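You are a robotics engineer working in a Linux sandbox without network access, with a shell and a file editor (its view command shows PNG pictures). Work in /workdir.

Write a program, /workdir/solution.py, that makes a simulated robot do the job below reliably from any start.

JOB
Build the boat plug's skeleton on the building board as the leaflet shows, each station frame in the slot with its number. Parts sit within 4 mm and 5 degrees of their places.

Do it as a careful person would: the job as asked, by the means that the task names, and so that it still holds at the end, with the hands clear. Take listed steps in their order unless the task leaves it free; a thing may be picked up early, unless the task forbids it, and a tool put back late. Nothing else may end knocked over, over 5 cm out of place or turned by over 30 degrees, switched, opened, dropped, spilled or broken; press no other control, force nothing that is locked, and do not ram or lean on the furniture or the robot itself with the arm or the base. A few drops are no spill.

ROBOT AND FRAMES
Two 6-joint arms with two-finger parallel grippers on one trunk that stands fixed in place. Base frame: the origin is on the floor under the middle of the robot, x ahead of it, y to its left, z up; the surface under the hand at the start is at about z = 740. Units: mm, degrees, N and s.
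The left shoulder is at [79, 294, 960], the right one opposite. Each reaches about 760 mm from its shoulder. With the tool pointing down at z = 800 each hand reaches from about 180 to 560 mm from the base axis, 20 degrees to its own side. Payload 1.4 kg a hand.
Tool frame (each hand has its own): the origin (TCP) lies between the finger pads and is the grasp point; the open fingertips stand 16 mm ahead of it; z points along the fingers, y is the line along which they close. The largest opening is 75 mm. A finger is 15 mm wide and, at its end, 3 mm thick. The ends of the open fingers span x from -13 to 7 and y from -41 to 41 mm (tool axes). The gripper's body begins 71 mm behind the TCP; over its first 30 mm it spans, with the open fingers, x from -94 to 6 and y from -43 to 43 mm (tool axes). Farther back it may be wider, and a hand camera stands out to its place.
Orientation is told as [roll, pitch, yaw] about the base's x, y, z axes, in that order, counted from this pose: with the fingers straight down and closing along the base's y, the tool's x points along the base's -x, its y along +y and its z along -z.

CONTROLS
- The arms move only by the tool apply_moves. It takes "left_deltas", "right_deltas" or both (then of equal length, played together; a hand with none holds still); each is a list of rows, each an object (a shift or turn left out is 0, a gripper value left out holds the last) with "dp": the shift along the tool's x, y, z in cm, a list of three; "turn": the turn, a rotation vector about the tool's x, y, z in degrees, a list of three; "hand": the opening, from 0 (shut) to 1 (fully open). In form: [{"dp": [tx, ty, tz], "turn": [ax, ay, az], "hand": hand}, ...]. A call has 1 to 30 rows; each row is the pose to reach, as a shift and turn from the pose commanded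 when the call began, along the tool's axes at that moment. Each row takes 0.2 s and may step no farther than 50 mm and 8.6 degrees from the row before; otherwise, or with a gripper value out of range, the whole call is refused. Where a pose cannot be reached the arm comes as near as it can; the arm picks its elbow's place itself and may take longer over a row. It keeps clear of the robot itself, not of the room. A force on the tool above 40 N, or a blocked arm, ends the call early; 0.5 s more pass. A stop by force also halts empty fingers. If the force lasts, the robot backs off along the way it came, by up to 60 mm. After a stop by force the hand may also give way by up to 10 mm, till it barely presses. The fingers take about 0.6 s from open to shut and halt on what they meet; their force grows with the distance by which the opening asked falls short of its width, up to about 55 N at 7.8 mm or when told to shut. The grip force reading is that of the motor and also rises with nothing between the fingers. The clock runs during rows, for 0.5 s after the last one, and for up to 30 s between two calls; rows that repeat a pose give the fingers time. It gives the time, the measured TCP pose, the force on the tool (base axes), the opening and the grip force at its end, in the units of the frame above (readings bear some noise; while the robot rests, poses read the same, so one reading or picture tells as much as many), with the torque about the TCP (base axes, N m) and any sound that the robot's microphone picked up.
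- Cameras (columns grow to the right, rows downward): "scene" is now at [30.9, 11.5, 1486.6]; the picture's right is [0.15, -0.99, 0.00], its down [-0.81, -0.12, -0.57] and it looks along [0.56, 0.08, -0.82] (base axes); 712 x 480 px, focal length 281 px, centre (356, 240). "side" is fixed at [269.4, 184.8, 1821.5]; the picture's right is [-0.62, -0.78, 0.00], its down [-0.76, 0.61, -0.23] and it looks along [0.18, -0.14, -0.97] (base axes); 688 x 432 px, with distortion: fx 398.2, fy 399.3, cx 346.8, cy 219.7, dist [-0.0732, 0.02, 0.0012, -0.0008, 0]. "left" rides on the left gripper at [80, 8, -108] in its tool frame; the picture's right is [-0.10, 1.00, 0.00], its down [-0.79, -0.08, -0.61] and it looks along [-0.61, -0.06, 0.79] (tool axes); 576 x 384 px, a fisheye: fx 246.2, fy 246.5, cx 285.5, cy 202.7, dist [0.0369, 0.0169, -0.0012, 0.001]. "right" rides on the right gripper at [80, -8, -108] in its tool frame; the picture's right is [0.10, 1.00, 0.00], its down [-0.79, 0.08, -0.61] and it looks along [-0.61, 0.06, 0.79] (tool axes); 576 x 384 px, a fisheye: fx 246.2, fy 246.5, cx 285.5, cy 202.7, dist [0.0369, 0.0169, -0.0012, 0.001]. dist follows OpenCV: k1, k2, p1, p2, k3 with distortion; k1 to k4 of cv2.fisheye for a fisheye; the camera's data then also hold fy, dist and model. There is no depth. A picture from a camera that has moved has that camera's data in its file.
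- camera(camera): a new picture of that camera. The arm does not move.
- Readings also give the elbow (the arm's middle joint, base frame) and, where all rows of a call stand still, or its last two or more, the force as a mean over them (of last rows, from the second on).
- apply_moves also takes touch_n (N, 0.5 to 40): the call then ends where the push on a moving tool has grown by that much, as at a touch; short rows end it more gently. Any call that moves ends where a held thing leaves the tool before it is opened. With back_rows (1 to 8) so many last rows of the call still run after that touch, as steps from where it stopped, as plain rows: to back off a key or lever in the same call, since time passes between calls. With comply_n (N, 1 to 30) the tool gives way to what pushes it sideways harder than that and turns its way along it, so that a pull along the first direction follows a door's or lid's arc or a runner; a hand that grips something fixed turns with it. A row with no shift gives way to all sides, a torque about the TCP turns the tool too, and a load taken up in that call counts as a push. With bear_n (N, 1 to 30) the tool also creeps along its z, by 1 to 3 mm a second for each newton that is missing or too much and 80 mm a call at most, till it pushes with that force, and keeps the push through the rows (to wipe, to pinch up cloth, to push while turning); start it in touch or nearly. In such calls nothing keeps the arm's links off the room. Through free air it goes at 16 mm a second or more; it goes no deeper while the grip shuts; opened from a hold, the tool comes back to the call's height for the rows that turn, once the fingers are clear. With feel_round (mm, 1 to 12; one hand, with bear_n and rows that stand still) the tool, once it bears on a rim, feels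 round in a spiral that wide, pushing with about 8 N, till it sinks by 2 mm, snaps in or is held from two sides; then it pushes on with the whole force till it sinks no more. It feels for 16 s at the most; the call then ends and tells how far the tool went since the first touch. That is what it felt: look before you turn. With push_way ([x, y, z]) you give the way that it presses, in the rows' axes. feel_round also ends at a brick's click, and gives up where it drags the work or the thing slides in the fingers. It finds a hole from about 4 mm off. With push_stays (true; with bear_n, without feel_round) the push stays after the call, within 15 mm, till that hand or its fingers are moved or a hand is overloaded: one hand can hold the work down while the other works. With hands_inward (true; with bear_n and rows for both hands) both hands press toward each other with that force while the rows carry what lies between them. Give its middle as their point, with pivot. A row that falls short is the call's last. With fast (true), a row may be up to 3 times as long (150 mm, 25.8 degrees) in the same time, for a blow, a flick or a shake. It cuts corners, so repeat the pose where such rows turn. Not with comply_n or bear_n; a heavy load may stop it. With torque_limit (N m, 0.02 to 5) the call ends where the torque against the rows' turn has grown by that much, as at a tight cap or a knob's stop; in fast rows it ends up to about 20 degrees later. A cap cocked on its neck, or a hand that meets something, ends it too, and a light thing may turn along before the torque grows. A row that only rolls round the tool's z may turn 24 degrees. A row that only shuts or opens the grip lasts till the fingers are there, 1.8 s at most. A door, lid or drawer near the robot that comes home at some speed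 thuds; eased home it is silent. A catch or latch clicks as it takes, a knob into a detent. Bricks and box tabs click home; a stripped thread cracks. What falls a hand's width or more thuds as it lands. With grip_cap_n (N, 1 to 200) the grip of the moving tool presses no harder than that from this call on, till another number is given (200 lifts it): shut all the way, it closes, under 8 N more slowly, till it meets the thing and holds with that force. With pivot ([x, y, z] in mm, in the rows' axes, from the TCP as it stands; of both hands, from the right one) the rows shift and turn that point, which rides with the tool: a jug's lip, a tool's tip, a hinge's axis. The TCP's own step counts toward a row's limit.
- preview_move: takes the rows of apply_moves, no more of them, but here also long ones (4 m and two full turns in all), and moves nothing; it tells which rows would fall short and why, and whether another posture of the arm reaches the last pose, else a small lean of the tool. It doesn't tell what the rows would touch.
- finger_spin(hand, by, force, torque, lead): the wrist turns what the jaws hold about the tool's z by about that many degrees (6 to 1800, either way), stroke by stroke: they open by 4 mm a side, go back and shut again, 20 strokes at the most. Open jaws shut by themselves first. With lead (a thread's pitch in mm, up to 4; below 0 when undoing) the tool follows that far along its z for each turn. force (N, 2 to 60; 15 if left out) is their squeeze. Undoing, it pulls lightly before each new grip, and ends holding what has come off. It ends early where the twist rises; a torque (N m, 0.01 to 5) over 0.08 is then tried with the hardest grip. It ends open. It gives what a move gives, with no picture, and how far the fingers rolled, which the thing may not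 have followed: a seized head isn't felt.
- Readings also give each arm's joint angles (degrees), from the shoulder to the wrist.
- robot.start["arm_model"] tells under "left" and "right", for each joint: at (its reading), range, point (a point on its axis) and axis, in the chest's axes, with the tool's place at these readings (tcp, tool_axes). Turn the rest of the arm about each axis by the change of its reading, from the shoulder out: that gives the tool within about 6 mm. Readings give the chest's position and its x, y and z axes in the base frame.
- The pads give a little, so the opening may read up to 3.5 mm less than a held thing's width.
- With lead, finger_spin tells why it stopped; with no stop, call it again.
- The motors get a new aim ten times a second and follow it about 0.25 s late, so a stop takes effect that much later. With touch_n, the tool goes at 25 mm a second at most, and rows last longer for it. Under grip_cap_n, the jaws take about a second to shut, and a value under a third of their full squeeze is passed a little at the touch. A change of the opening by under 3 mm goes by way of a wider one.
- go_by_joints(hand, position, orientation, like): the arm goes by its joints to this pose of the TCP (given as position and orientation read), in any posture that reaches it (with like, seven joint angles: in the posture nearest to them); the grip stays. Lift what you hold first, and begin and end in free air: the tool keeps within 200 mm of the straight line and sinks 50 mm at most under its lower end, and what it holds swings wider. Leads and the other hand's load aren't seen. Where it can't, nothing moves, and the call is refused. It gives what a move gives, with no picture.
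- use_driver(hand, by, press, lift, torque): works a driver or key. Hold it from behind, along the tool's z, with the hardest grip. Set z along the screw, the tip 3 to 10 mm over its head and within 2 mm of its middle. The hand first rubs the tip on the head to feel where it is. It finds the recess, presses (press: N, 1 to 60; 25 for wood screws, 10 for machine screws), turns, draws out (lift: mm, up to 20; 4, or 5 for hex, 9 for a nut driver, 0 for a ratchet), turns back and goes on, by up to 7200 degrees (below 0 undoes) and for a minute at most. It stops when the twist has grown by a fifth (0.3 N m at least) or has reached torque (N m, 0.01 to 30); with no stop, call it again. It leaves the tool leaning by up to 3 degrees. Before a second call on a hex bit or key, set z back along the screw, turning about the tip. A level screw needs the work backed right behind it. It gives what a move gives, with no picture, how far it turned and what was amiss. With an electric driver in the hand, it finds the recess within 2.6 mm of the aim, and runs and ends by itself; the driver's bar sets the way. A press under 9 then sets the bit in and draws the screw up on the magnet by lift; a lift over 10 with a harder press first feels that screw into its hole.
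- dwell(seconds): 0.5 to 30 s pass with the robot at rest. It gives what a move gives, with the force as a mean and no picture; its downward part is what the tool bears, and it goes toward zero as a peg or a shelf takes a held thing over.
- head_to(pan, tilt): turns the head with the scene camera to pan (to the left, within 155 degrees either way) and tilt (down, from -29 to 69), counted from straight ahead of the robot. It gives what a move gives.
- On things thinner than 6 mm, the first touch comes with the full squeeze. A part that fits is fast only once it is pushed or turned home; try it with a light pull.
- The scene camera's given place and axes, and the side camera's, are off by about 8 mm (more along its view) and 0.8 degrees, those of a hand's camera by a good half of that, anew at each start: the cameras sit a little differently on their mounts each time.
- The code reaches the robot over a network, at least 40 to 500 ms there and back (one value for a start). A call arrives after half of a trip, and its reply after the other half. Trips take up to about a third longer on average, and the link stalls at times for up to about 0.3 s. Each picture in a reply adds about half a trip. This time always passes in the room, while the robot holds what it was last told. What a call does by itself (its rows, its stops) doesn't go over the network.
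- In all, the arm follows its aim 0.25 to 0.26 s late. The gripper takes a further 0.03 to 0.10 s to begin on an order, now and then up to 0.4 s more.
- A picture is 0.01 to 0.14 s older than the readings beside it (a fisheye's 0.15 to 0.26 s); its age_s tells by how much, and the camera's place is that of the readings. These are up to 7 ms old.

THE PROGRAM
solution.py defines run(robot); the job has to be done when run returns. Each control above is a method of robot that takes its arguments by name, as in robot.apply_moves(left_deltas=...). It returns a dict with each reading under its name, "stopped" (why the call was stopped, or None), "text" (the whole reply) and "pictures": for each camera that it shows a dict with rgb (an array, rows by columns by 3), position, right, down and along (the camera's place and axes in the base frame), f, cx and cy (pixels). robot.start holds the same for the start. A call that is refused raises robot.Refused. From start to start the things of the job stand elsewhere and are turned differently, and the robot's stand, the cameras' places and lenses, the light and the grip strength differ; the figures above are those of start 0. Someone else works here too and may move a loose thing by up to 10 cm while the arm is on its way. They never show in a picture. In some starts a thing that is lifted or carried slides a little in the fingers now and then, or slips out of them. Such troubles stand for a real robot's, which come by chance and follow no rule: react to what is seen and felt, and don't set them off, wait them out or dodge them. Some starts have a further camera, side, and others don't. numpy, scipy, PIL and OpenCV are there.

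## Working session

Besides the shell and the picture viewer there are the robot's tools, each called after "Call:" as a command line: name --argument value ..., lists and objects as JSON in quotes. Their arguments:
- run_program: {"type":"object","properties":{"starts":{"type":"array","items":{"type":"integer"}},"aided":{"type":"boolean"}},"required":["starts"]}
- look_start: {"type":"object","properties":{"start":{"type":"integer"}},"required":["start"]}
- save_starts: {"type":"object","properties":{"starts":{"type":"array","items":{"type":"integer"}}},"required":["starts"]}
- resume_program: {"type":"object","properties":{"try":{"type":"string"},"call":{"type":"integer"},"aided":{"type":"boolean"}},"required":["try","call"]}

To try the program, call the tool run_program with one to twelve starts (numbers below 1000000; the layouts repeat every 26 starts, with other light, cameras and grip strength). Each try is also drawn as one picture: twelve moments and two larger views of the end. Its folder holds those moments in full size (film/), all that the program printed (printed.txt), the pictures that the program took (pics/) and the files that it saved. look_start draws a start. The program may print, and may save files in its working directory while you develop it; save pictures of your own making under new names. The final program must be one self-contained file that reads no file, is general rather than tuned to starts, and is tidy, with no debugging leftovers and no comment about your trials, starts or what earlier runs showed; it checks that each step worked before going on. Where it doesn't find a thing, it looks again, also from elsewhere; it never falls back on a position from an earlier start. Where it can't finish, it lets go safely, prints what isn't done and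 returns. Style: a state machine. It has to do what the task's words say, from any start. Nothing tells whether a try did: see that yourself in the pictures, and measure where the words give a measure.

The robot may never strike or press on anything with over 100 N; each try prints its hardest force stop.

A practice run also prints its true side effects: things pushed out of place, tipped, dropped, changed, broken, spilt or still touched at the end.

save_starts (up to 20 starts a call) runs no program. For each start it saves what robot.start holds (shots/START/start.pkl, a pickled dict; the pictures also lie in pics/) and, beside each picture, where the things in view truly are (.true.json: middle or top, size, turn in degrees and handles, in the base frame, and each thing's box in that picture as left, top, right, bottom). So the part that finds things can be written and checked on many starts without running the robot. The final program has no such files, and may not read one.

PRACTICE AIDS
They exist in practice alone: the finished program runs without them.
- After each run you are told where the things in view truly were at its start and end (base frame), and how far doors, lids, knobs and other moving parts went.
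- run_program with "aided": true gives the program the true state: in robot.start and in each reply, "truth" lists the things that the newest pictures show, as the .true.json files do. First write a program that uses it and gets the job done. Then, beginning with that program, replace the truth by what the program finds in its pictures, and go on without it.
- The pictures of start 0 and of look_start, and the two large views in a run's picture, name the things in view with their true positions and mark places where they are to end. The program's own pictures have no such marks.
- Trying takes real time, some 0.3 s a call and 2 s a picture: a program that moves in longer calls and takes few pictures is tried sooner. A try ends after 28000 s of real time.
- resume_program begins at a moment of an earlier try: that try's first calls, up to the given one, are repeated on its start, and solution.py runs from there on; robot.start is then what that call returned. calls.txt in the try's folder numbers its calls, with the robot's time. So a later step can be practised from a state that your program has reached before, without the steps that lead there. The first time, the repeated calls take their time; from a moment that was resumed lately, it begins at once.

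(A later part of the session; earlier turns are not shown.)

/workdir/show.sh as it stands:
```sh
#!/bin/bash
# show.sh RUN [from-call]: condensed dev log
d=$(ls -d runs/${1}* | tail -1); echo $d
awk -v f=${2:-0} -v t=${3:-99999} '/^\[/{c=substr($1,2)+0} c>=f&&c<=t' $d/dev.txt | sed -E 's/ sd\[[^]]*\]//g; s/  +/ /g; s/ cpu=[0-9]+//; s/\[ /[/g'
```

Call:
run_program --starts '[72,73,74,75,76,77,78,79,80,81,82,83]' --aided true

```text
start 72: the program ran to its end; ended at 1657 s after 832 calls; force stops 0; side effects: none; picture: runs/032_start72/film.png
truly, at the start (base frame, mm): first station frame middle [490.0, -295.0, 782.0], turned -90.0 degrees; second station frame middle [490.0, 345.0, 786.0], turned -90.0 degrees; third station frame middle [490.0, -345.0, 789.0], turned -90.0 degrees; fourth station frame middle [490.0, 445.0, 789.0], turned -90.0 degrees; fifth station frame middle [490.0, -245.0, 788.0], turned -90.0 degrees; sixth station frame middle [490.0, 395.0, 784.0], turned -90.0 degrees; stern block middle [315.0, 367.0, 773.0], turned 113.0 degrees; bow block middle [346.0, -168.0, 773.0], turned 82.0 degrees; curved stringer middle [319.0, 50.0, 747.0], turned -90.0 degrees; curved stringer middle [254.0, 74.0, 747.0], turned -90.0 degrees; keel fin middle [285.0, -263.0, 767.0], turned -122.0 degrees; rudder middle [578.0, 537.0, 761.0], turned -115.0 degrees; keel batten middle [378.0, 82.0, 760.0], turned -94.0 degrees
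truly, at the end (base frame, mm): first station frame middle [490.0, 185.0, 791.0], turned -90.0 degrees; second station frame middle [490.0, 131.0, 795.0], turned -90.0 degrees; third station frame middle [490.0, 77.0, 798.0], turned -90.0 degrees; fourth station frame middle [490.0, 23.0, 798.0], turned -90.0 degrees; fifth station frame middle [490.0, -31.0, 797.0], turned -90.0 degrees; sixth station frame middle [490.0, -85.0, 793.0], turned -90.0 degrees; stern block middle [490.0, 233.0, 792.0], turned -90.0 degrees; bow block middle [490.0, -143.0, 791.0], turned -90.0 degrees; curved stringer middle [533.0, 47.0, 806.0], turned -93.0 degrees; curved stringer middle [448.0, 47.0, 806.0], turned 93.0 degrees; keel fin middle [490.0, 46.0, 866.0], turned -89.0 degrees; rudder middle [489.0, 195.0, 846.0], turned -90.0 degrees; keel batten middle [490.0, 52.0, 831.0], turned -90.0 degrees
[44] DROPS [np.str_('rudder'), np.str_('bow block'), np.str_('frame 5')]
[47] Setback: DROPPED bow block left the tool.
[262] Setback: the frame 4 has slid in the fingers.
[307] Setback: DROPPED frame 5 left the tool.
[552] Setback: DROPPED rudder left the tool.
[651] Setback: the fin is not where it was.
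[832] The skeleton is built.
[832] calls 832 pics 274 real 2316

start 73: the program ran to its end; ended at 1590 s after 741 calls; force stops 0; side effects: none; picture: runs/032_start73/film.png
truly, at the start (base frame, mm): first station frame middle [540.0, -345.0, 782.0], turned -90.0 degrees; second station frame middle [540.0, 295.0, 786.0], turned -90.0 degrees; third station frame middle [540.0, -395.0, 789.0], turned -90.0 degrees; fourth station frame middle [540.0, 395.0, 789.0], turned -90.0 degrees; fifth station frame middle [540.0, -295.0, 788.0], turned -90.0 degrees; sixth station frame middle [540.0, 345.0, 784.0], turned -90.0 degrees; stern block middle [396.0, 257.0, 773.0], turned 32.0 degrees; bow block middle [351.0, -235.0, 773.0], turned -31.0 degrees; curved stringer middle [384.0, -1.0, 747.0], turned -91.0 degrees; curved stringer middle [320.0, -8.0, 747.0], turned -91.0 degrees; keel fin middle [418.0, -380.0, 767.0], turned -108.0 degrees; rudder middle [450.0, 457.0, 761.0], turned 121.0 degrees; keel batten middle [433.0, -6.0, 760.0], turned -89.0 degrees
truly, at the end (base frame, mm): first station frame middle [540.0, 135.0, 791.0], turned -90.0 degrees; second station frame middle [540.0, 81.0, 795.0], turned -90.0 degrees; third station frame middle [540.0, 27.0, 798.0], turned -90.0 degrees; fourth station frame middle [540.0, -26.0, 798.0], turned -90.0 degrees; fifth station frame middle [540.0, -80.0, 797.0], turned -90.0 degrees; sixth station frame middle [540.0, -134.0, 793.0], turned -90.0 degrees; stern block middle [540.0, 183.0, 791.0], turned -90.0 degrees; bow block middle [540.0, -193.0, 791.0], turned -90.0 degrees; curved stringer middle [583.0, 0.0, 806.0], turned -93.0 degrees; curved stringer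 middle [498.0, -1.0, 806.0], turned 93.0 degrees; keel fin middle [541.0, -5.0, 866.0], turned -90.0 degrees; rudder middle [541.0, 142.0, 846.0], turned -90.0 degrees; keel batten middle [541.0, 0.0, 831.0], turned -90.0 degrees
[44] DROPS [np.str_('stern block'), np.str_('keel batten'), np.str_('frame 3')]
[66] Setback: DROPPED stern block left the tool.
[67] Setback: the stern block has slipped out of the fingers.
[172] Setback: stopped in row 1 (left hand): the held thing left the tool.
[228] Setback: the board is not to be seen.
[259] Setback: the frame 2 has slid in the fingers.
[317] Setback: DROPPED frame 3 left the tool.
[584] Setback: DROPPED keel batten left the tool.
[741] The skeleton is built.
[741] calls 741 pics 217 real 2110

start 74: the program ran to its end; ended at 1538 s after 682 calls; force stops 0; side effects: none; picture: runs/032_start74/film.png
truly, at the start (base frame, mm): first station frame middle [540.0, -345.0, 782.0], turned -90.0 degrees; second station frame middle [540.0, 295.0, 786.0], turned -90.0 degrees; third station frame middle [540.0, -395.0, 789.0], turned -90.0 degrees; fourth station frame middle [540.0, 395.0, 789.0], turned -90.0 degrees; fifth station frame middle [540.0, -295.0, 788.0], turned -90.0 degrees; sixth station frame middle [540.0, 345.0, 784.0], turned -90.0 degrees; stern block middle [376.0, 464.0, 773.0], turned 82.0 degrees; bow block middle [347.0, -255.0, 773.0], turned -91.0 degrees; curved stringer middle [369.0, 0.0, 747.0], turned -90.0 degrees; curved stringer middle [311.0, 84.0, 747.0], turned -92.0 degrees; keel fin middle [432.0, -370.0, 767.0], turned -90.0 degrees; rudder middle [351.0, 344.0, 761.0], turned -66.0 degrees; keel batten middle [424.0, -63.0, 760.0], turned -93.0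 degrees
truly, at the end (base frame, mm): first station frame middle [540.0, 135.0, 791.0], turned -90.0 degrees; second station frame middle [540.0, 81.0, 795.0], turned -90.0 degrees; third station frame middle [540.0, 27.0, 798.0], turned -90.0 degrees; fourth station frame middle [540.0, -27.0, 798.0], turned -90.0 degrees; fifth station frame middle [540.0, -81.0, 797.0], turned -90.0 degrees; sixth station frame middle [540.0, -135.0, 793.0], turned -90.0 degrees; stern block middle [540.0, 183.0, 791.0], turned -90.0 degrees; bow block middle [540.0, -193.0, 791.0], turned -90.0 degrees; curved stringer middle [583.0, 0.0, 806.0], turned -93.0 degrees; curved stringer middle [497.0, 0.0, 806.0], turned 93.0 degrees; keel fin middle [541.0, -3.0, 866.0], turned -90.0 degrees; rudder middle [541.0, 144.0, 846.0], turned -90.0 degrees; keel batten middle [541.0, 2.0, 831.0], turned -90.0 degrees
[48] DROPS [np.str_('rudder'), np.str_('frame 1'), np.str_('stringer')]
[106] Setback: the frame 1 has slid in the fingers.
[110] Setback: DROPPED frame 1 left the tool.
[277] Setback: stopped in row 11 (right hand): the held thing left the tool.
[404] Setback: DROPPED stringer left the tool.
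[547] Setback: DROPPED rudder left the tool.
[682] The skeleton is built.
[682] calls 682 pics 197 real 1869

start 75: the program ran to its end; ended at 1504 s after 671 calls; force stops 0; side effects: none; picture: runs/032_start75/film.png
truly, at the start (base frame, mm): first station frame middle [540.0, -395.0, 782.0], turned -90.0 degrees; second station frame middle [540.0, 245.0, 786.0], turned -90.0 degrees; third station frame middle [540.0, -445.0, 789.0], turned -90.0 degrees; fourth station frame middle [540.0, 345.0, 789.0], turned -90.0 degrees; fifth station frame middle [540.0, -345.0, 788.0], turned -90.0 degrees; sixth station frame middle [540.0, 295.0, 784.0], turned -90.0 degrees; stern block middle [315.0, 289.0, 773.0], turned 171.0 degrees; bow block middle [328.0, -482.0, 773.0], turned 6.0 degrees; curved stringer middle [376.0, -45.0, 747.0], turned -89.0 degrees; curved stringer middle [301.0, -49.0, 747.0], turned -89.0 degrees; keel fin middle [426.0, -383.0, 767.0], turned -80.0 degrees; rudder middle [329.0, 196.0, 761.0], turned 54.0 degrees; keel batten middle [427.0, -49.0, 760.0], turned -92.0 degrees
truly, at the end (base frame, mm): first station frame middle [540.0, 85.0, 791.0], turned -90.0 degrees; second station frame middle [540.0, 31.0, 795.0], turned -90.0 degrees; third station frame middle [540.0, -23.0, 798.0], turned -90.0 degrees; fourth station frame middle [540.0, -77.0, 798.0], turned -90.0 degrees; fifth station frame middle [540.0, -131.0, 797.0], turned -90.0 degrees; sixth station frame middle [540.0, -184.0, 793.0], turned -90.0 degrees; stern block middle [540.0, 133.0, 791.0], turned -90.0 degrees; bow block middle [540.0, -243.0, 791.0], turned -89.0 degrees; curved stringer middle [497.0, -52.0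, 806.0], turned 93.0 degrees; curved stringer middle [583.0, -51.0, 806.0], turned -93.0 degrees; keel fin middle [540.0, -54.0, 866.0], turned -90.0 degrees; rudder middle [540.0, 94.0, 846.0], turned -90.0 degrees; keel batten middle [540.0, -49.0, 831.0], turned -90.0 degrees
[44] DROPS [np.str_('rudder'), np.str_('bow block'), np.str_('frame 2')]
[47] Setback: stopped in row 1 (right hand): the held thing left the tool.
[92] Setback: the fingers missed the bow block.
[230] Setback: DROPPED frame 2 left the tool.
[388] Setback: the frame 5 has slid in the fingers.
[477] Setback: the stringer is not where it was.
[586] Setback: DROPPED rudder left the tool.
[600] Setback: the rudder is not where it was.
[671] The skeleton is built.
[671] calls 671 pics 183 real 1959

start 76: the program ran to its end; ended at 1416 s after 592 calls; force stops 0; side effects: none; picture: runs/032_start76/film.png
truly, at the start (base frame, mm): first station frame middle [490.0, -345.0, 782.0], turned -90.0 degrees; second station frame middle [490.0, 295.0, 786.0], turned -90.0 degrees; third station frame middle [490.0, -395.0, 789.0], turned -90.0 degrees; fourth station frame middle [490.0, 395.0, 789.0], turned -90.0 degrees; fifth station frame middle [490.0, -295.0, 788.0], turned -90.0 degrees; sixth station frame middle [490.0, 345.0, 784.0], turned -90.0 degrees; stern block middle [327.0, 295.0, 773.0], turned 165.0 degrees; bow block middle [273.0, -397.0, 773.0], turned -177.0 degrees; curved stringer middle [327.0, 8.0, 747.0], turned -92.0 degrees; curved stringer middle [266.0, -39.0, 747.0], turned -89.0 degrees; keel fin middle [331.0, -397.0, 767.0], turned -75.0 degrees; rudder middle [315.0, 204.0, 761.0], turned 11.0 degrees; keel batten middle [376.0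, -273.0, 760.0], turned 90.0 degrees
truly, at the end (base frame, mm): first station frame middle [490.0, 135.0, 791.0], turned -90.0 degrees; second station frame middle [490.0, 81.0, 795.0], turned -90.0 degrees; third station frame middle [490.0, 27.0, 798.0], turned -90.0 degrees; fourth station frame middle [490.0, -27.0, 798.0], turned -90.0 degrees; fifth station frame middle [490.0, -81.0, 797.0], turned -90.0 degrees; sixth station frame middle [490.0, -135.0, 793.0], turned -90.0 degrees; stern block middle [490.0, 183.0, 791.0], turned -90.0 degrees; bow block middle [490.0, -193.0, 791.0], turned -90.0 degrees; curved stringer middle [447.0, -1.0, 806.0], turned 93.0 degrees; curved stringer middle [532.0, -2.0, 806.0], turned -93.0 degrees; keel fin middle [490.0, -4.0, 866.0], turned -90.0 degrees; rudder middle [490.0, 144.0, 846.0], turned -90.0 degrees; keel batten middle [490.0, 1.0, 831.0], turned -90.0 degrees
[49] DROPS [np.str_('bow block'), np.str_('frame 1'), np.str_('frame 4')]
[51] Setback: DROPPED bow block left the tool.
[142] Setback: DROPPED frame 1 left the tool.
[303] Setback: DROPPED frame 4 left the tool.
[592] The skeleton is built.
[592] calls 592 pics 181 real 1854

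start 77: the program ran to its end; ended at 2484 s after 1078 calls; force stops 0; side effects: none; picture: runs/032_start77/film.png
truly, at the start (base frame, mm): first station frame middle [540.0, -395.0, 782.0], turned -90.0 degrees; second station frame middle [540.0, 245.0, 786.0], turned -90.0 degrees; third station frame middle [540.0, -445.0, 789.0], turned -90.0 degrees; fourth station frame middle [540.0, 345.0, 789.0], turned -90.0 degrees; fifth station frame middle [540.0, -345.0, 788.0], turned -90.0 degrees; sixth station frame middle [540.0, 295.0, 784.0], turned -90.0 degrees; stern block middle [340.0, 245.0, 773.0], turned 35.0 degrees; bow block middle [393.0, -271.0, 773.0], turned -117.0 degrees; curved stringer middle [376.0, -20.0, 747.0], turned -89.0 degrees; curved stringer middle [312.0, -22.0, 747.0], turned -92.0 degrees; keel fin middle [349.0, -441.0, 767.0], turned -103.0 degrees; rudder middle [519.0, 409.0, 761.0], turned -113.0 degrees; keel batten middle [429.0, 10.0, 760.0], turned -91.0 degrees
truly, at the end (base frame, mm): first station frame middle [540.0, 85.0, 791.0], turned -90.0 degrees; second station frame middle [540.0, 31.0, 795.0], turned -90.0 degrees; third station frame middle [540.0, -23.0, 798.0], turned -90.0 degrees; fourth station frame middle [540.0, -77.0, 798.0], turned -90.0 degrees; fifth station frame middle [540.0, -131.0, 797.0], turned -90.0 degrees; sixth station frame middle [540.0, -185.0, 793.0], turned -90.0 degrees; stern block middle [540.0, 133.0, 791.0], turned -90.0 degrees; bow block middle [540.0, -243.0, 791.0], turned -90.0 degrees; curved stringer middle [498.0, -51.0, 806.0], turned 93.0 degrees; curved stringer middle [583.0, -51.0, 806.0], turned -93.0 degrees; keel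 fin middle [541.0, -55.0, 866.0], turned -90.0 degrees; rudder middle [541.0, 94.0, 846.0], turned -90.0 degrees; keel batten middle [540.0, -50.0, 831.0], turned -90.0 degrees
[49] DROPS [np.str_('bow block'), np.str_('fin'), np.str_('frame 2')]
[51] Setback: DROPPED bow block left the tool.
[187] Setback: DROPPED frame 2 left the tool.
[302] Setback: the frame 4 has slid in the fingers.
[523] Setback: the rudder has slid in the fingers.
[538] Setback: the rudder is not where it was.
[612] Setback: the rudder does not go in.
[632] Setback: the rudder is not where it was.
[703] Setback: the rudder does not go in.
[832] Setback: the rudder does not go in.
[840] Setback: stopped in row 12 (left hand): the held thing left the tool.
[1001] Setback: DROPPED fin left the tool.
[1078] The skeleton is built.
[1078] calls 1078 pics 363 real 3562

start 78: the program ran to its end; ended at 1365 s after 642 calls; force stops 0; side effects: none; picture: runs/032_start78/film.png
truly, at the start (base frame, mm): first station frame middle [540.0, -345.0, 782.0], turned -90.0 degrees; second station frame middle [540.0, 295.0, 786.0], turned -90.0 degrees; third station frame middle [540.0, -395.0, 789.0], turned -90.0 degrees; fourth station frame middle [540.0, 395.0, 789.0], turned -90.0 degrees; fifth station frame middle [540.0, -295.0, 788.0], turned -90.0 degrees; sixth station frame middle [540.0, 345.0, 784.0], turned -90.0 degrees; stern block middle [371.0, 304.0, 773.0], turned 173.0 degrees; bow block middle [279.0, -297.0, 773.0], turned -154.0 degrees; curved stringer middle [369.0, 0.0, 747.0], turned -90.0 degrees; curved stringer middle [305.0, -2.0, 747.0], turned -91.0 degrees; keel fin middle [366.0, -382.0, 767.0], turned -58.0 degrees; rudder middle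 [442.0, 438.0, 761.0], turned -173.0 degrees; keel batten middle [427.0, 29.0, 760.0], turned 93.0 degrees
truly, at the end (base frame, mm): first station frame middle [540.0, 135.0, 791.0], turned -90.0 degrees; second station frame middle [540.0, 81.0, 795.0], turned -90.0 degrees; third station frame middle [540.0, 27.0, 798.0], turned -90.0 degrees; fourth station frame middle [540.0, -27.0, 798.0], turned -90.0 degrees; fifth station frame middle [540.0, -81.0, 797.0], turned -90.0 degrees; sixth station frame middle [540.0, -135.0, 793.0], turned -90.0 degrees; stern block middle [540.0, 183.0, 791.0], turned -90.0 degrees; bow block middle [540.0, -193.0, 791.0], turned -90.0 degrees; curved stringer middle [582.0, -1.0, 806.0], turned -93.0 degrees; curved stringer middle [497.0, -1.0, 806.0], turned 93.0 degrees; keel fin middle [541.0, -7.0, 866.0], turned -90.0 degrees; rudder middle [540.0, 142.0, 846.0], turned -90.0 degrees; keel batten middle [540.0, -2.0, 831.0], turned -90.0 degrees
[45] DROPS [np.str_('frame 5'), np.str_('stern block'), np.str_('frame 2')]
[70] Setback: DROPPED stern block left the tool.
[189] Setback: the frame 2 has slid in the fingers.
[193] Setback: DROPPED frame 2 left the tool.
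[328] Setback: DROPPED frame 5 left the tool.
[642] The skeleton is built.
[642] calls 642 pics 181 real 1865

start 79: the program ran to its end; ended at 1331 s after 623 calls; force stops 0; side effects: none; picture: runs/032_start79/film.png
truly, at the start (base frame, mm): first station frame middle [540.0, -345.0, 782.0], turned -90.0 degrees; second station frame middle [540.0, 295.0, 786.0], turned -90.0 degrees; third station frame middle [540.0, -395.0, 789.0], turned -90.0 degrees; fourth station frame middle [540.0, 395.0, 789.0], turned -90.0 degrees; fifth station frame middle [540.0, -295.0, 788.0], turned -90.0 degrees; sixth station frame middle [540.0, 345.0, 784.0], turned -90.0 degrees; stern block middle [322.0, 215.0, 773.0], turned 75.0 degrees; bow block middle [312.0, -419.0, 773.0], turned -26.0 degrees; curved stringer middle [369.0, 0.0, 747.0], turned -90.0 degrees; curved stringer middle [308.0, -2.0, 747.0], turned -91.0 degrees; keel fin middle [417.0, -362.0, 767.0], turned -56.0 degrees; rudder middle [762.0, 334.0, 761.0], turned 30.0 degrees; keel batten middle [424.0, 22.0, 760.0], turned -91.0 degrees
truly, at the end (base frame, mm): first station frame middle [540.0, 135.0, 791.0], turned -89.0 degrees; second station frame middle [540.0, 81.0, 795.0], turned -90.0 degrees; third station frame middle [540.0, 27.0, 798.0], turned -90.0 degrees; fourth station frame middle [540.0, -27.0, 798.0], turned -90.0 degrees; fifth station frame middle [540.0, -81.0, 797.0], turned -90.0 degrees; sixth station frame middle [540.0, -135.0, 793.0], turned -90.0 degrees; stern block middle [540.0, 183.0, 791.0], turned -90.0 degrees; bow block middle [540.0, -193.0, 791.0], turned -90.0 degrees; curved stringer middle [456.0, 21.0,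 759.0], turned -90.0 degrees; curved stringer middle [583.0, -3.0, 806.0], turned -93.0 degrees; keel fin middle [417.0, -362.0, 767.0], turned -56.0 degrees; rudder middle [762.0, 334.0, 761.0], turned 30.0 degrees; keel batten middle [423.0, 22.0, 760.0], turned -91.0 degrees
[44] Setback: the bow block is not where it was.
[59] DROPS [np.str_('stringer'), np.str_('rudder'), np.str_('frame 5')]
[254] Setback: DROPPED frame 5 left the tool.
[380] Setback: DROPPED stringer left the tool.
[453] Setback: no grip reaches the stringer.
[466] Setback: no grip reaches the stringer.
[486] Setback: no grip reaches the stringer.
[507] Setback: no grip reaches the stringer.
[526] Setback: no grip reaches the stringer.
[544] Setback: no grip reaches the stringer.
[563] Setback: no grip reaches the stringer.
[581] Setback: no grip reaches the stringer.
[599] Setback: no grip reaches the stringer.
[618] Setback: no grip reaches the stringer.
[623] Not in place: stringer, keel batten, rudder, fin.
[623] calls 623 pics 186 real 1666

start 80: the program ran to its end; ended at 1398 s after 544 calls; force stops 0; side effects: none; picture: runs/032_start80/film.png
truly, at the start (base frame, mm): first station frame middle [490.0, -345.0, 782.0], turned -90.0 degrees; second station frame middle [490.0, 295.0, 786.0], turned -90.0 degrees; third station frame middle [490.0, -395.0, 789.0], turned -90.0 degrees; fourth station frame middle [490.0, 395.0, 789.0], turned -90.0 degrees; fifth station frame middle [490.0, -295.0, 788.0], turned -90.0 degrees; sixth station frame middle [490.0, 345.0, 784.0], turned -90.0 degrees; stern block middle [305.0, 279.0, 773.0], turned 151.0 degrees; bow block middle [301.0, -269.0, 773.0], turned -177.0 degrees; curved stringer middle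 [319.0, 0.0, 747.0], turned -90.0 degrees; curved stringer middle [254.0, 15.0, 747.0], turned -89.0 degrees; keel fin middle [334.0, -384.0, 767.0], turned -62.0 degrees; rudder middle [382.0, 421.0, 761.0], turned -120.0 degrees; keel batten middle [385.0, 7.0, 760.0], turned 91.0 degrees
truly, at the end (base frame, mm): first station frame middle [490.0, -345.0, 782.0], turned -90.0 degrees; second station frame middle [490.0, 295.0, 786.0], turned -90.0 degrees; third station frame middle [490.0, -395.0, 789.0], turned -90.0 degrees; fourth station frame middle [490.0, 395.0, 789.0], turned -90.0 degrees; fifth station frame middle [490.0, -295.0, 788.0], turned -90.0 degrees; sixth station frame middle [490.0, 345.0, 784.0], turned -90.0 degrees; stern block middle [305.0, 279.0, 773.0], turned 151.0 degrees; bow block middle [350.0, -160.0, 779.0], turned -115.0 degrees; curved stringer middle [319.0, 0.0, 747.0], turned -90.0 degrees; curved stringer middle [254.0, 15.0, 747.0], turned -89.0 degrees; keel fin middle [334.0, -384.0, 767.0], turned -62.0 degrees; rudder middle [382.0, 421.0, 761.0], turned -120.0 degrees; keel batten middle [385.0, 7.0, 760.0], turned 91.0 degrees
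[49] DROPS [np.str_('bow block'), np.str_('keel batten'), np.str_('frame 4')]
[52] Setback: DROPPED bow block left the tool.
[92] Setback: the bow block is not to be seen.
[132] Setback: the bow block is not to be seen.
[172] Setback: the bow block is not to be seen.
[212] Setback: the bow block is not to be seen.
[252] Setback: the bow block is not to be seen.
[292] Setback: the bow block is not to be seen.
[333] Setback: the bow block is not to be seen.
[373] Setback: the bow block is not to be seen.
[413] Setback: the bow block is not to be seen.
[454] Setback: the bow block is not to be seen.
[496] Setback: the bow block is not to be seen.
[538] Setback: the bow block is not to be seen.
[544] Not in place: bow block, stern block, frame 1, frame 2, frame 3, frame 4, frame 5, frame 6, stringer, stringer, keel batten, rudder, fin.
[544] calls 544 pics 183 real 1628

start 81: the program ran to its end; ended at 1371 s after 638 calls; force stops 0; side effects: none; picture: runs/032_start81/film.png
truly, at the start (base frame, mm): first station frame middle [440.0, -345.0, 782.0], turned -90.0 degrees; second station frame middle [440.0, 295.0, 786.0], turned -90.0 degrees; third station frame middle [440.0, -395.0, 789.0], turned -90.0 degrees; fourth station frame middle [440.0, 395.0, 789.0], turned -90.0 degrees; fifth station frame middle [440.0, -295.0, 788.0], turned -90.0 degrees; sixth station frame middle [440.0, 345.0, 784.0], turned -90.0 degrees; stern block middle [279.0, 439.0, 773.0], turned 83.0 degrees; bow block middle [218.0, -337.0, 773.0], turned -169.0 degrees; curved stringer middle [282.0, -3.0, 747.0], turned -92.0 degrees; curved stringer middle [203.0, -24.0, 747.0], turned -89.0 degrees; keel fin middle [312.0, -415.0, 767.0], turned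 -70.0 degrees; rudder middle [203.0, 176.0, 761.0], turned -154.0 degrees; keel batten middle [333.0, -52.0, 760.0], turned -91.0 degrees; leaflet middle [657.0, 46.0, 873.0], turned -85.0 degrees
truly, at the end (base frame, mm): first station frame middle [440.0, 135.0, 791.0], turned -90.0 degrees; second station frame middle [440.0, 81.0, 795.0], turned -91.0 degrees; third station frame middle [440.0, 27.0, 798.0], turned -90.0 degrees; fourth station frame middle [440.0, -27.0, 798.0], turned -90.0 degrees; fifth station frame middle [440.0, -81.0, 797.0], turned -90.0 degrees; sixth station frame middle [440.0, -135.0, 793.0], turned -90.0 degrees; stern block middle [440.0, 183.0, 791.0], turned -90.0 degrees; bow block middle [440.0, -193.0, 791.0], turned -90.0 degrees; curved stringer middle [482.0, -2.0, 806.0], turned -93.0 degrees; curved stringer middle [397.0, 0.0, 806.0], turned 93.0 degrees; keel fin middle [440.0, -3.0, 866.0], turned -90.0 degrees; rudder middle [440.0, 145.0, 846.0], turned -90.0 degrees; keel batten middle [440.0, 2.0, 831.0], turned -90.0 degrees
[43] Setback: the fingers missed the bow block.
[57] DROPS [np.str_('stringer'), np.str_('keel batten'), np.str_('fin')]
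[309] Setback: DROPPED stringer left the tool.
[441] Setback: DROPPED keel batten left the tool.
[549] Setback: DROPPED fin left the tool.
[638] The skeleton is built.
[638] calls 638 pics 191 real 1806

start 82: the program ran to its end; ended at 1466 s after 663 calls; force stops 0; side effects: none; picture: runs/032_start82/film.png
truly, at the start (base frame, mm): first station frame middle [490.0, -345.0, 782.0], turned -90.0 degrees; second station frame middle [490.0, 295.0, 786.0], turned -90.0 degrees; third station frame middle [490.0, -395.0, 789.0], turned -90.0 degrees; fourth station frame middle [490.0, 395.0, 789.0], turned -90.0 degrees; fifth station frame middle [490.0, -295.0, 788.0], turned -90.0 degrees; sixth station frame middle [490.0, 345.0, 784.0], turned -90.0 degrees; stern block middle [259.0, 303.0, 773.0], turned -155.0 degrees; bow block middle [345.0, -510.0, 773.0], turned -108.0 degrees; curved stringer middle [332.0, 139.0, 747.0], turned -90.0 degrees; curved stringer middle [257.0, 63.0, 747.0], turned -93.0 degrees; keel fin middle [318.0, -254.0, 767.0], turned -51.0 degrees; rudder middle [344.0, 338.0, 761.0], turned 16.0 degrees; keel batten middle [390.0, 10.0, 760.0], turned -93.0 degrees
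truly, at the end (base frame, mm): first station frame middle [490.0, 135.0, 791.0], turned -90.0 degrees; second station frame middle [490.0, 81.0, 795.0], turned -90.0 degrees; third station frame middle [490.0, 27.0, 798.0], turned -90.0 degrees; fourth station frame middle [490.0, -27.0, 798.0], turned -90.0 degrees; fifth station frame middle [490.0, -81.0, 797.0], turned -90.0 degrees; sixth station frame middle [490.0, -135.0, 793.0], turned -90.0 degrees; stern block middle [490.0, 183.0, 791.0], turned -90.0 degrees; bow block middle [490.0, -193.0, 791.0], turned -90.0 degrees; curved stringer middle [447.0, -1.0, 806.0], turned 93.0 degrees; curved stringer middle [532.0, -1.0, 806.0], turned -93.0 degrees; keel fin middle [490.0, -5.0, 866.0], turned -89.0 degrees; rudder middle [490.0, 144.0, 846.0], turned -90.0 degrees; keel batten middle [490.0, 1.0, 831.0], turned -90.0 degrees
[46] DROPS [np.str_('bow block'), np.str_('keel batten'), np.str_('rudder')]
[49] Setback: DROPPED bow block left the tool.
[94] Setback: the fingers missed the bow block.
[304] Setback: the frame 4 has slid in the fingers.
[500] Setback: DROPPED keel batten left the tool.
[585] Setback: DROPPED rudder left the tool.
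[663] The skeleton is built.
[663] calls 663 pics 190 real 1848

start 83: the program ran to its end; ended at 595 s after 271 calls; force stops 0; side effects: none; picture: runs/032_start83/film.png
truly, at the start (base frame, mm): first station frame middle [490.0, -345.0, 782.0], turned -90.0 degrees; second station frame middle [490.0, 295.0, 786.0], turned -90.0 degrees; third station frame middle [490.0, -395.0, 789.0], turned -90.0 degrees; fourth station frame middle [490.0, 395.0, 789.0], turned -90.0 degrees; fifth station frame middle [490.0, -295.0, 788.0], turned -90.0 degrees; sixth station frame middle [490.0, 345.0, 784.0], turned -90.0 degrees; stern block middle [360.0, 203.0, 773.0], turned -95.0 degrees; bow block middle [280.0, -345.0, 773.0], turned -23.0 degrees; curved stringer middle [319.0, 0.0, 747.0], turned -90.0 degrees; curved stringer middle [263.0, -21.0, 747.0], turned -89.0 degrees; keel fin middle [322.0, -243.0, 767.0], turned -72.0 degrees; rudder middle [297.0, 418.0, 761.0], turned 67.0 degrees; keel batten middle [366.0, -52.0, 760.0], turned -89.0 degrees
truly, at the end (base frame, mm): first station frame middle [490.0, -345.0, 782.0], turned -90.0 degrees; second station frame middle [490.0, 295.0, 786.0], turned -90.0 degrees; third station frame middle [490.0, -395.0, 789.0], turned -90.0 degrees; fourth station frame middle [490.0, 395.0, 789.0], turned -90.0 degrees; fifth station frame middle [490.0, -295.0, 788.0], turned -90.0 degrees; sixth station frame middle [490.0, 345.0, 784.0], turned -90.0 degrees; stern block middle [360.0, 203.0, 773.0], turned -95.0 degrees; bow block middle [306.0, -355.0, 768.0], turned -23.0 degrees; curved stringer middle [319.0, 0.0, 747.0], turned -90.0 degrees; curved stringer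 middle [263.0, -21.0, 747.0], turned -89.0 degrees; keel fin middle [322.0, -243.0, 767.0], turned -72.0 degrees; rudder middle [297.0, 418.0, 761.0], turned 67.0 degrees; keel batten middle [366.0, -52.0, 760.0], turned -89.0 degrees
[49] DROPS [np.str_('stringer'), np.str_('frame 2'), np.str_('bow block')]
[51] Setback: DROPPED bow block left the tool.
[90] Setback: no grip reaches the bow block.
[106] Setback: no grip reaches the bow block.
[122] Setback: no grip reaches the bow block.
[138] Setback: no grip reaches the bow block.
[154] Setback: no grip reaches the bow block.
[170] Setback: no grip reaches the bow block.
[186] Setback: no grip reaches the bow block.
[202] Setback: no grip reaches the bow block.
[218] Setback: no grip reaches the bow block.
[234] Setback: no grip reaches the bow block.
[250] Setback: no grip reaches the bow block.
[266] Setback: no grip reaches the bow block.
[271] Not in place: bow block, stern block, frame 1, frame 2, frame 3, frame 4, frame 5, frame 6, stringer, stringer, keel batten, rudder, fin.
[271] calls 271 pics 84 real 802
```

```bash
cd /workdir; ./show.sh 032_start80 49 135 | grep -v " board \|calibrate\|read_racks\|missing \[\] \[\]" | cut -c1-220; ./show.sh 032_start83 49 92 | grep -v " board \|calibrate\|read_racks\|missing \[\] \[\]" | cut -c1-220;  ./show.sh 032_start79 378 470 | grep -v " board \|calibrate\|read_racks\|missing \[\] \[\]\|seated" | cut -c1-220
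```

```text
runs/032_start80
[49] t=110 carry bow block real=133
DROPS [np.str_('bow block'), np.str_('keel batten'), np.str_('frame 4')]
Setback: DROPPED bow block left the tool.
[52] t=119 recover bow block real=143
[54] t=123 survey real=148
 p58 find missing [] [0.95, 0.8, 0.98, 0.98, 0.84, 0.85, 0.84, 0.78, 0.75, 0.77, 0.71, 0.74, 0.68, 0.71, 0.64, 0.67, 0.61, 0.6, 0.56, 0.55, 0.53, 0.52, 0.51, 0.49, 0.47, 0.47, 0.42, 0.46, 0.36, 0.44]
[58] t=129 choose real=156
[58] t=129 search real=156
 likely bow block 16 [(array([341.32, -162.96, 765.86]), array([-0.57, 0.37, -0.74]))]
[79] t=174 choose real=233
[79] t=174 examine real=233
 likely bow block 16 [(array([344.01, -155.97, 766.17]), array([-0.57, 0.44, -0.69]))]
 PINPOINT bow block 17 144 best [0.27 0.25 0.25 0.24] None
[92] t=215 choose real=306
[92] t=215 review real=306
[92] t=215 choose real=306
Setback: the bow block is not to be seen.
[92] t=215 recover real=306
[94] t=233 survey real=318
 p98 find missing [] [0.95, 0.8, 0.98, 0.98, 0.85, 0.85, 0.84, 0.79, 0.75, 0.77, 0.71, 0.74, 0.67, 0.72, 0.64, 0.67, 0.61, 0.6, 0.56, 0.56, 0.53, 0.53, 0.5, 0.5, 0.47, 0.47, 0.39, 0.46, 0.37, 0.44]
[98] t=239 choose real=325
[98] t=239 search real=325
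 likely bow block 16 [(array([340.74, -161.95, 765.12]), array([-0.54, 0.47, -0.7 ]))]
[119] t=284 choose real=382
[119] t=284 examine real=382
 likely bow block 16 [(array([343.09, -161.95, 766.02]), array([-0.44, 0.53, -0.73]))]
 PINPOINT bow block 17 144 best [0.25 0.23 0.22 0.21] None
[132] t=323 choose real=427
[132] t=323 review real=427
[132] t=323 choose real=427
Setback: the bow block is not to be seen.
[132] t=323 recover real=427
[134] t=339 survey real=435
 p138 find missing [] [0.96, 0.78, 0.98, 0.98, 0.84, 0.84, 0.83, 0.79, 0.75, 0.77, 0.71, 0.74, 0.67, 0.72, 0.64, 0.67, 0.61, 0.6, 0.56, 0.56, 0.53, 0.53, 0.5, 0.5, 0.47, 0.47, 0.42, 0.46, 0.37, 0.44]
runs/032_start83
[49] t=95 carry bow block real=125
DROPS [np.str_('stringer'), np.str_('frame 2'), np.str_('bow block')]
Setback: DROPPED bow block left the tool.
[51] t=98 recover bow block real=129
[53] t=101 survey real=131
 p57 find missing [] [0.94, 0.63, 0.98, 0.98, 0.98, 0.99, 0.61, 0.96, 0.57]
[57] t=108 choose real=138
[57] t=108 search real=138
 likely bow block 16 [(array([299.14, -355.3 , 769.79]), array([0.6 , 0.4 , -0.69]))]
[77] t=143 choose real=214
[77] t=143 examine real=214
 likely bow block 16 [(array([299.86, -352.98, 766.38]), array([-0.07, 0.33, -0.94]))]
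 PINPOINT bow block 17 144 best [0.8 0.8 0.27 0.27] (array([299.28, -354.36, 770.73]), array([-0. , 0.74, 0.68]), 'TRUTH bow bloc est-true [-1.2 0.6 2.7] tilt 48 47.5 yaw 0.0')
[90] t=179 choose real=271
[90] t=179 review real=271
[90] t=179 choose real=271
Setback: no grip reaches the bow block.
[90] t=179 recover real=271
[92] t=194 survey real=281
 p96 find missing [] [0.93, 0.64, 0.98, 0.98, 0.98, 1.0, 0.6, 0.96, 0.57]
runs/032_start79
[378] t=755 carry stringer real=935
Setback: DROPPED stringer left the tool.
[380] t=760 recover stringer real=939
[382] t=762 survey real=941
 p386 find missing [] [0.97, 0.89, 0.99, 0.71, 0.97, 0.61, 0.99, 0.65, 0.97, 0.98]
[386] t=769 choose real=947
[386] t=769 search real=947
 likely stringer 16 [(array([447.45, 44.75, 759.25]), array([-1. , -0.01, -0.01]))]
[407] t=805 choose real=998
[407] t=805 examine real=998
 likely stringer 16 [(array([448.13, 36.77, 760.35]), array([-1. , 0.06, 0.04]))]
 PINPOINT stringer 17 144 best [0.62 0.62 0.62 0.62] (array([448.29, 37.91, 759.31]), array([-1. , 0.02, 0.03]), 'TRUTH curved s est-true [-0.5 0.2 0.3] tilt 90 88.0 yaw 0.9')
[416] t=832 choose real=1036
[416] t=832 review real=1036
[425] t=860 choose real=1058
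 plan stringer right 21.2 final [302 -96 758][0 -40 78] [573 -92 817][0 -40 76]
[425] t=860 approach stringer real=1060
 p428 confirm stringer 0.94/129 [0.67 0.04 0.12 -0.12 0.03 -0.1 ]
[428] t=867 grasp stringer real=1067
 settle right dq [-0.03 -0.02 -0. -0.03 0.13 -0.09] d [0.56 -0.36 0.03] F [0.0, 0.1, -0.2]
 p433 load 0.85/125 [0.11 0.25 0.21 -0.21 0.17 0.19]
 TRUTH curved s est-true [0.2 -0.1 0.7] tilt 0 0.2 yaw 0.2 w 11.1
[433] t=877 carry stringer real=1077
[435] t=882 watch stringer real=1084
 outlook [537 62 882][-19 -32 21]
[437] t=889 align stringer real=1094
 p438 load 0.69/127 [0.03 0.06 0.07 -0.04 -0.03 -0.02]
 TRUTH curved s est-true [0.3 -0.7 -0.4] tilt 1 0.9 yaw 0.4 w 11.1
 p439 side 0.78/388 [0.53 0.9 -0.04 0.09 0.21 -0.11] TRUTH curved s est-true [0.9 0.2 -0.4] tilt 1 0.9 yaw 0.3
 >>>> at [1.13 -2.43 42.05 -0.83 0.36 -0.7 ] F [-0.8, -0.9, 0.0]
 settle right dq [-0.06 -0.05 -0.02 -0.12 0.22 0.08] d [0.99 -0.91 0.44] F [-2.0, -0.6, -1.3]
[440] t=894 insert stringer real=1103
 p442 load 0.56/41 [-0.19 0.04 0.01 0. -0.02 0.01]
 TRUTH curved s est-true [0.8 -0.3 -0.7] tilt 1 0.3 yaw -0.6 w 11.1
 p443 side 0.85/192 [0.43 0.82 -0.69 -0.01 -0. -0.12] TRUTH curved s est-true [1.3 0.5 -1.4] tilt 1 0.3 yaw -0.7
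 >>>> at [1.49 -0.96 0.2 0.06 -0.33 -0.76] F [-2.2, -1.9, 5.6]
[443] t=898 release stringer real=1113
[445] t=902 inspect stringer real=1117
 >>>> FINAL stringer [0.47 -2.12 0.19 -0.01 0.5 -0.23]
[446] t=902 survey stringer real=1119
 p453 find missing [] [0.94, 0.98, 0.68, 0.97, 0.61]
[453] t=915 choose stringer real=1129
Setback: no grip reaches the stringer.
[453] t=915 recover real=1130
[453] t=915 survey real=1130
 p454 find missing [] [0.94, 0.99, 0.7, 0.98, 0.61, 0.99, 0.65, 0.97, 0.98]
[454] t=915 choose real=1132
[454] t=915 examine real=1132
 likely stringer 16 [(array([447.84, 43.31, 759.77]), array([-1. , -0.04, 0.01]))]
 PINPOINT stringer 17 144 best [0.7 0.7 0.7 0.69] (array([448.63, 37.72, 758.84]), array([-1. , 0.02, 0.04]), 'TRUTH curved s est-true [-0.2 -0. -0.2] tilt 90 87.5 yaw 1.3')
[464] t=936 choose real=1174
[464] t=936 search real=1174
[464] t=936 choose real=1174
[464] t=936 review real=1174
[466] t=952 choose real=1186
Setback: no grip reaches the stringer.
[466] t=952 recover real=1187
[468] t=956 survey real=1189
 p472 find missing [] [0.93, 0.99, 0.67, 0.97, 0.61, 0.99, 0.65, 0.96, 0.98]
```

```bash
cd /workdir && cp sol_v031.py solution.py && wc -l src/*.py && diff -r src src_v031 && echo same; ls runs | tail -5
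```

```text
    87 src/a_geom.py
    95 src/b_mesh.py
    92 src/c_parts.py
   288 src/d_see.py
   186 src/e_arm.py
   202 src/f_find.py
   401 src/g_plan.py
   305 src/h_move.py
   371 src/i_bench.py
   459 src/j_build.py
  2486 total
same
032_start79
032_start80
032_start81
032_start82
032_start83
```

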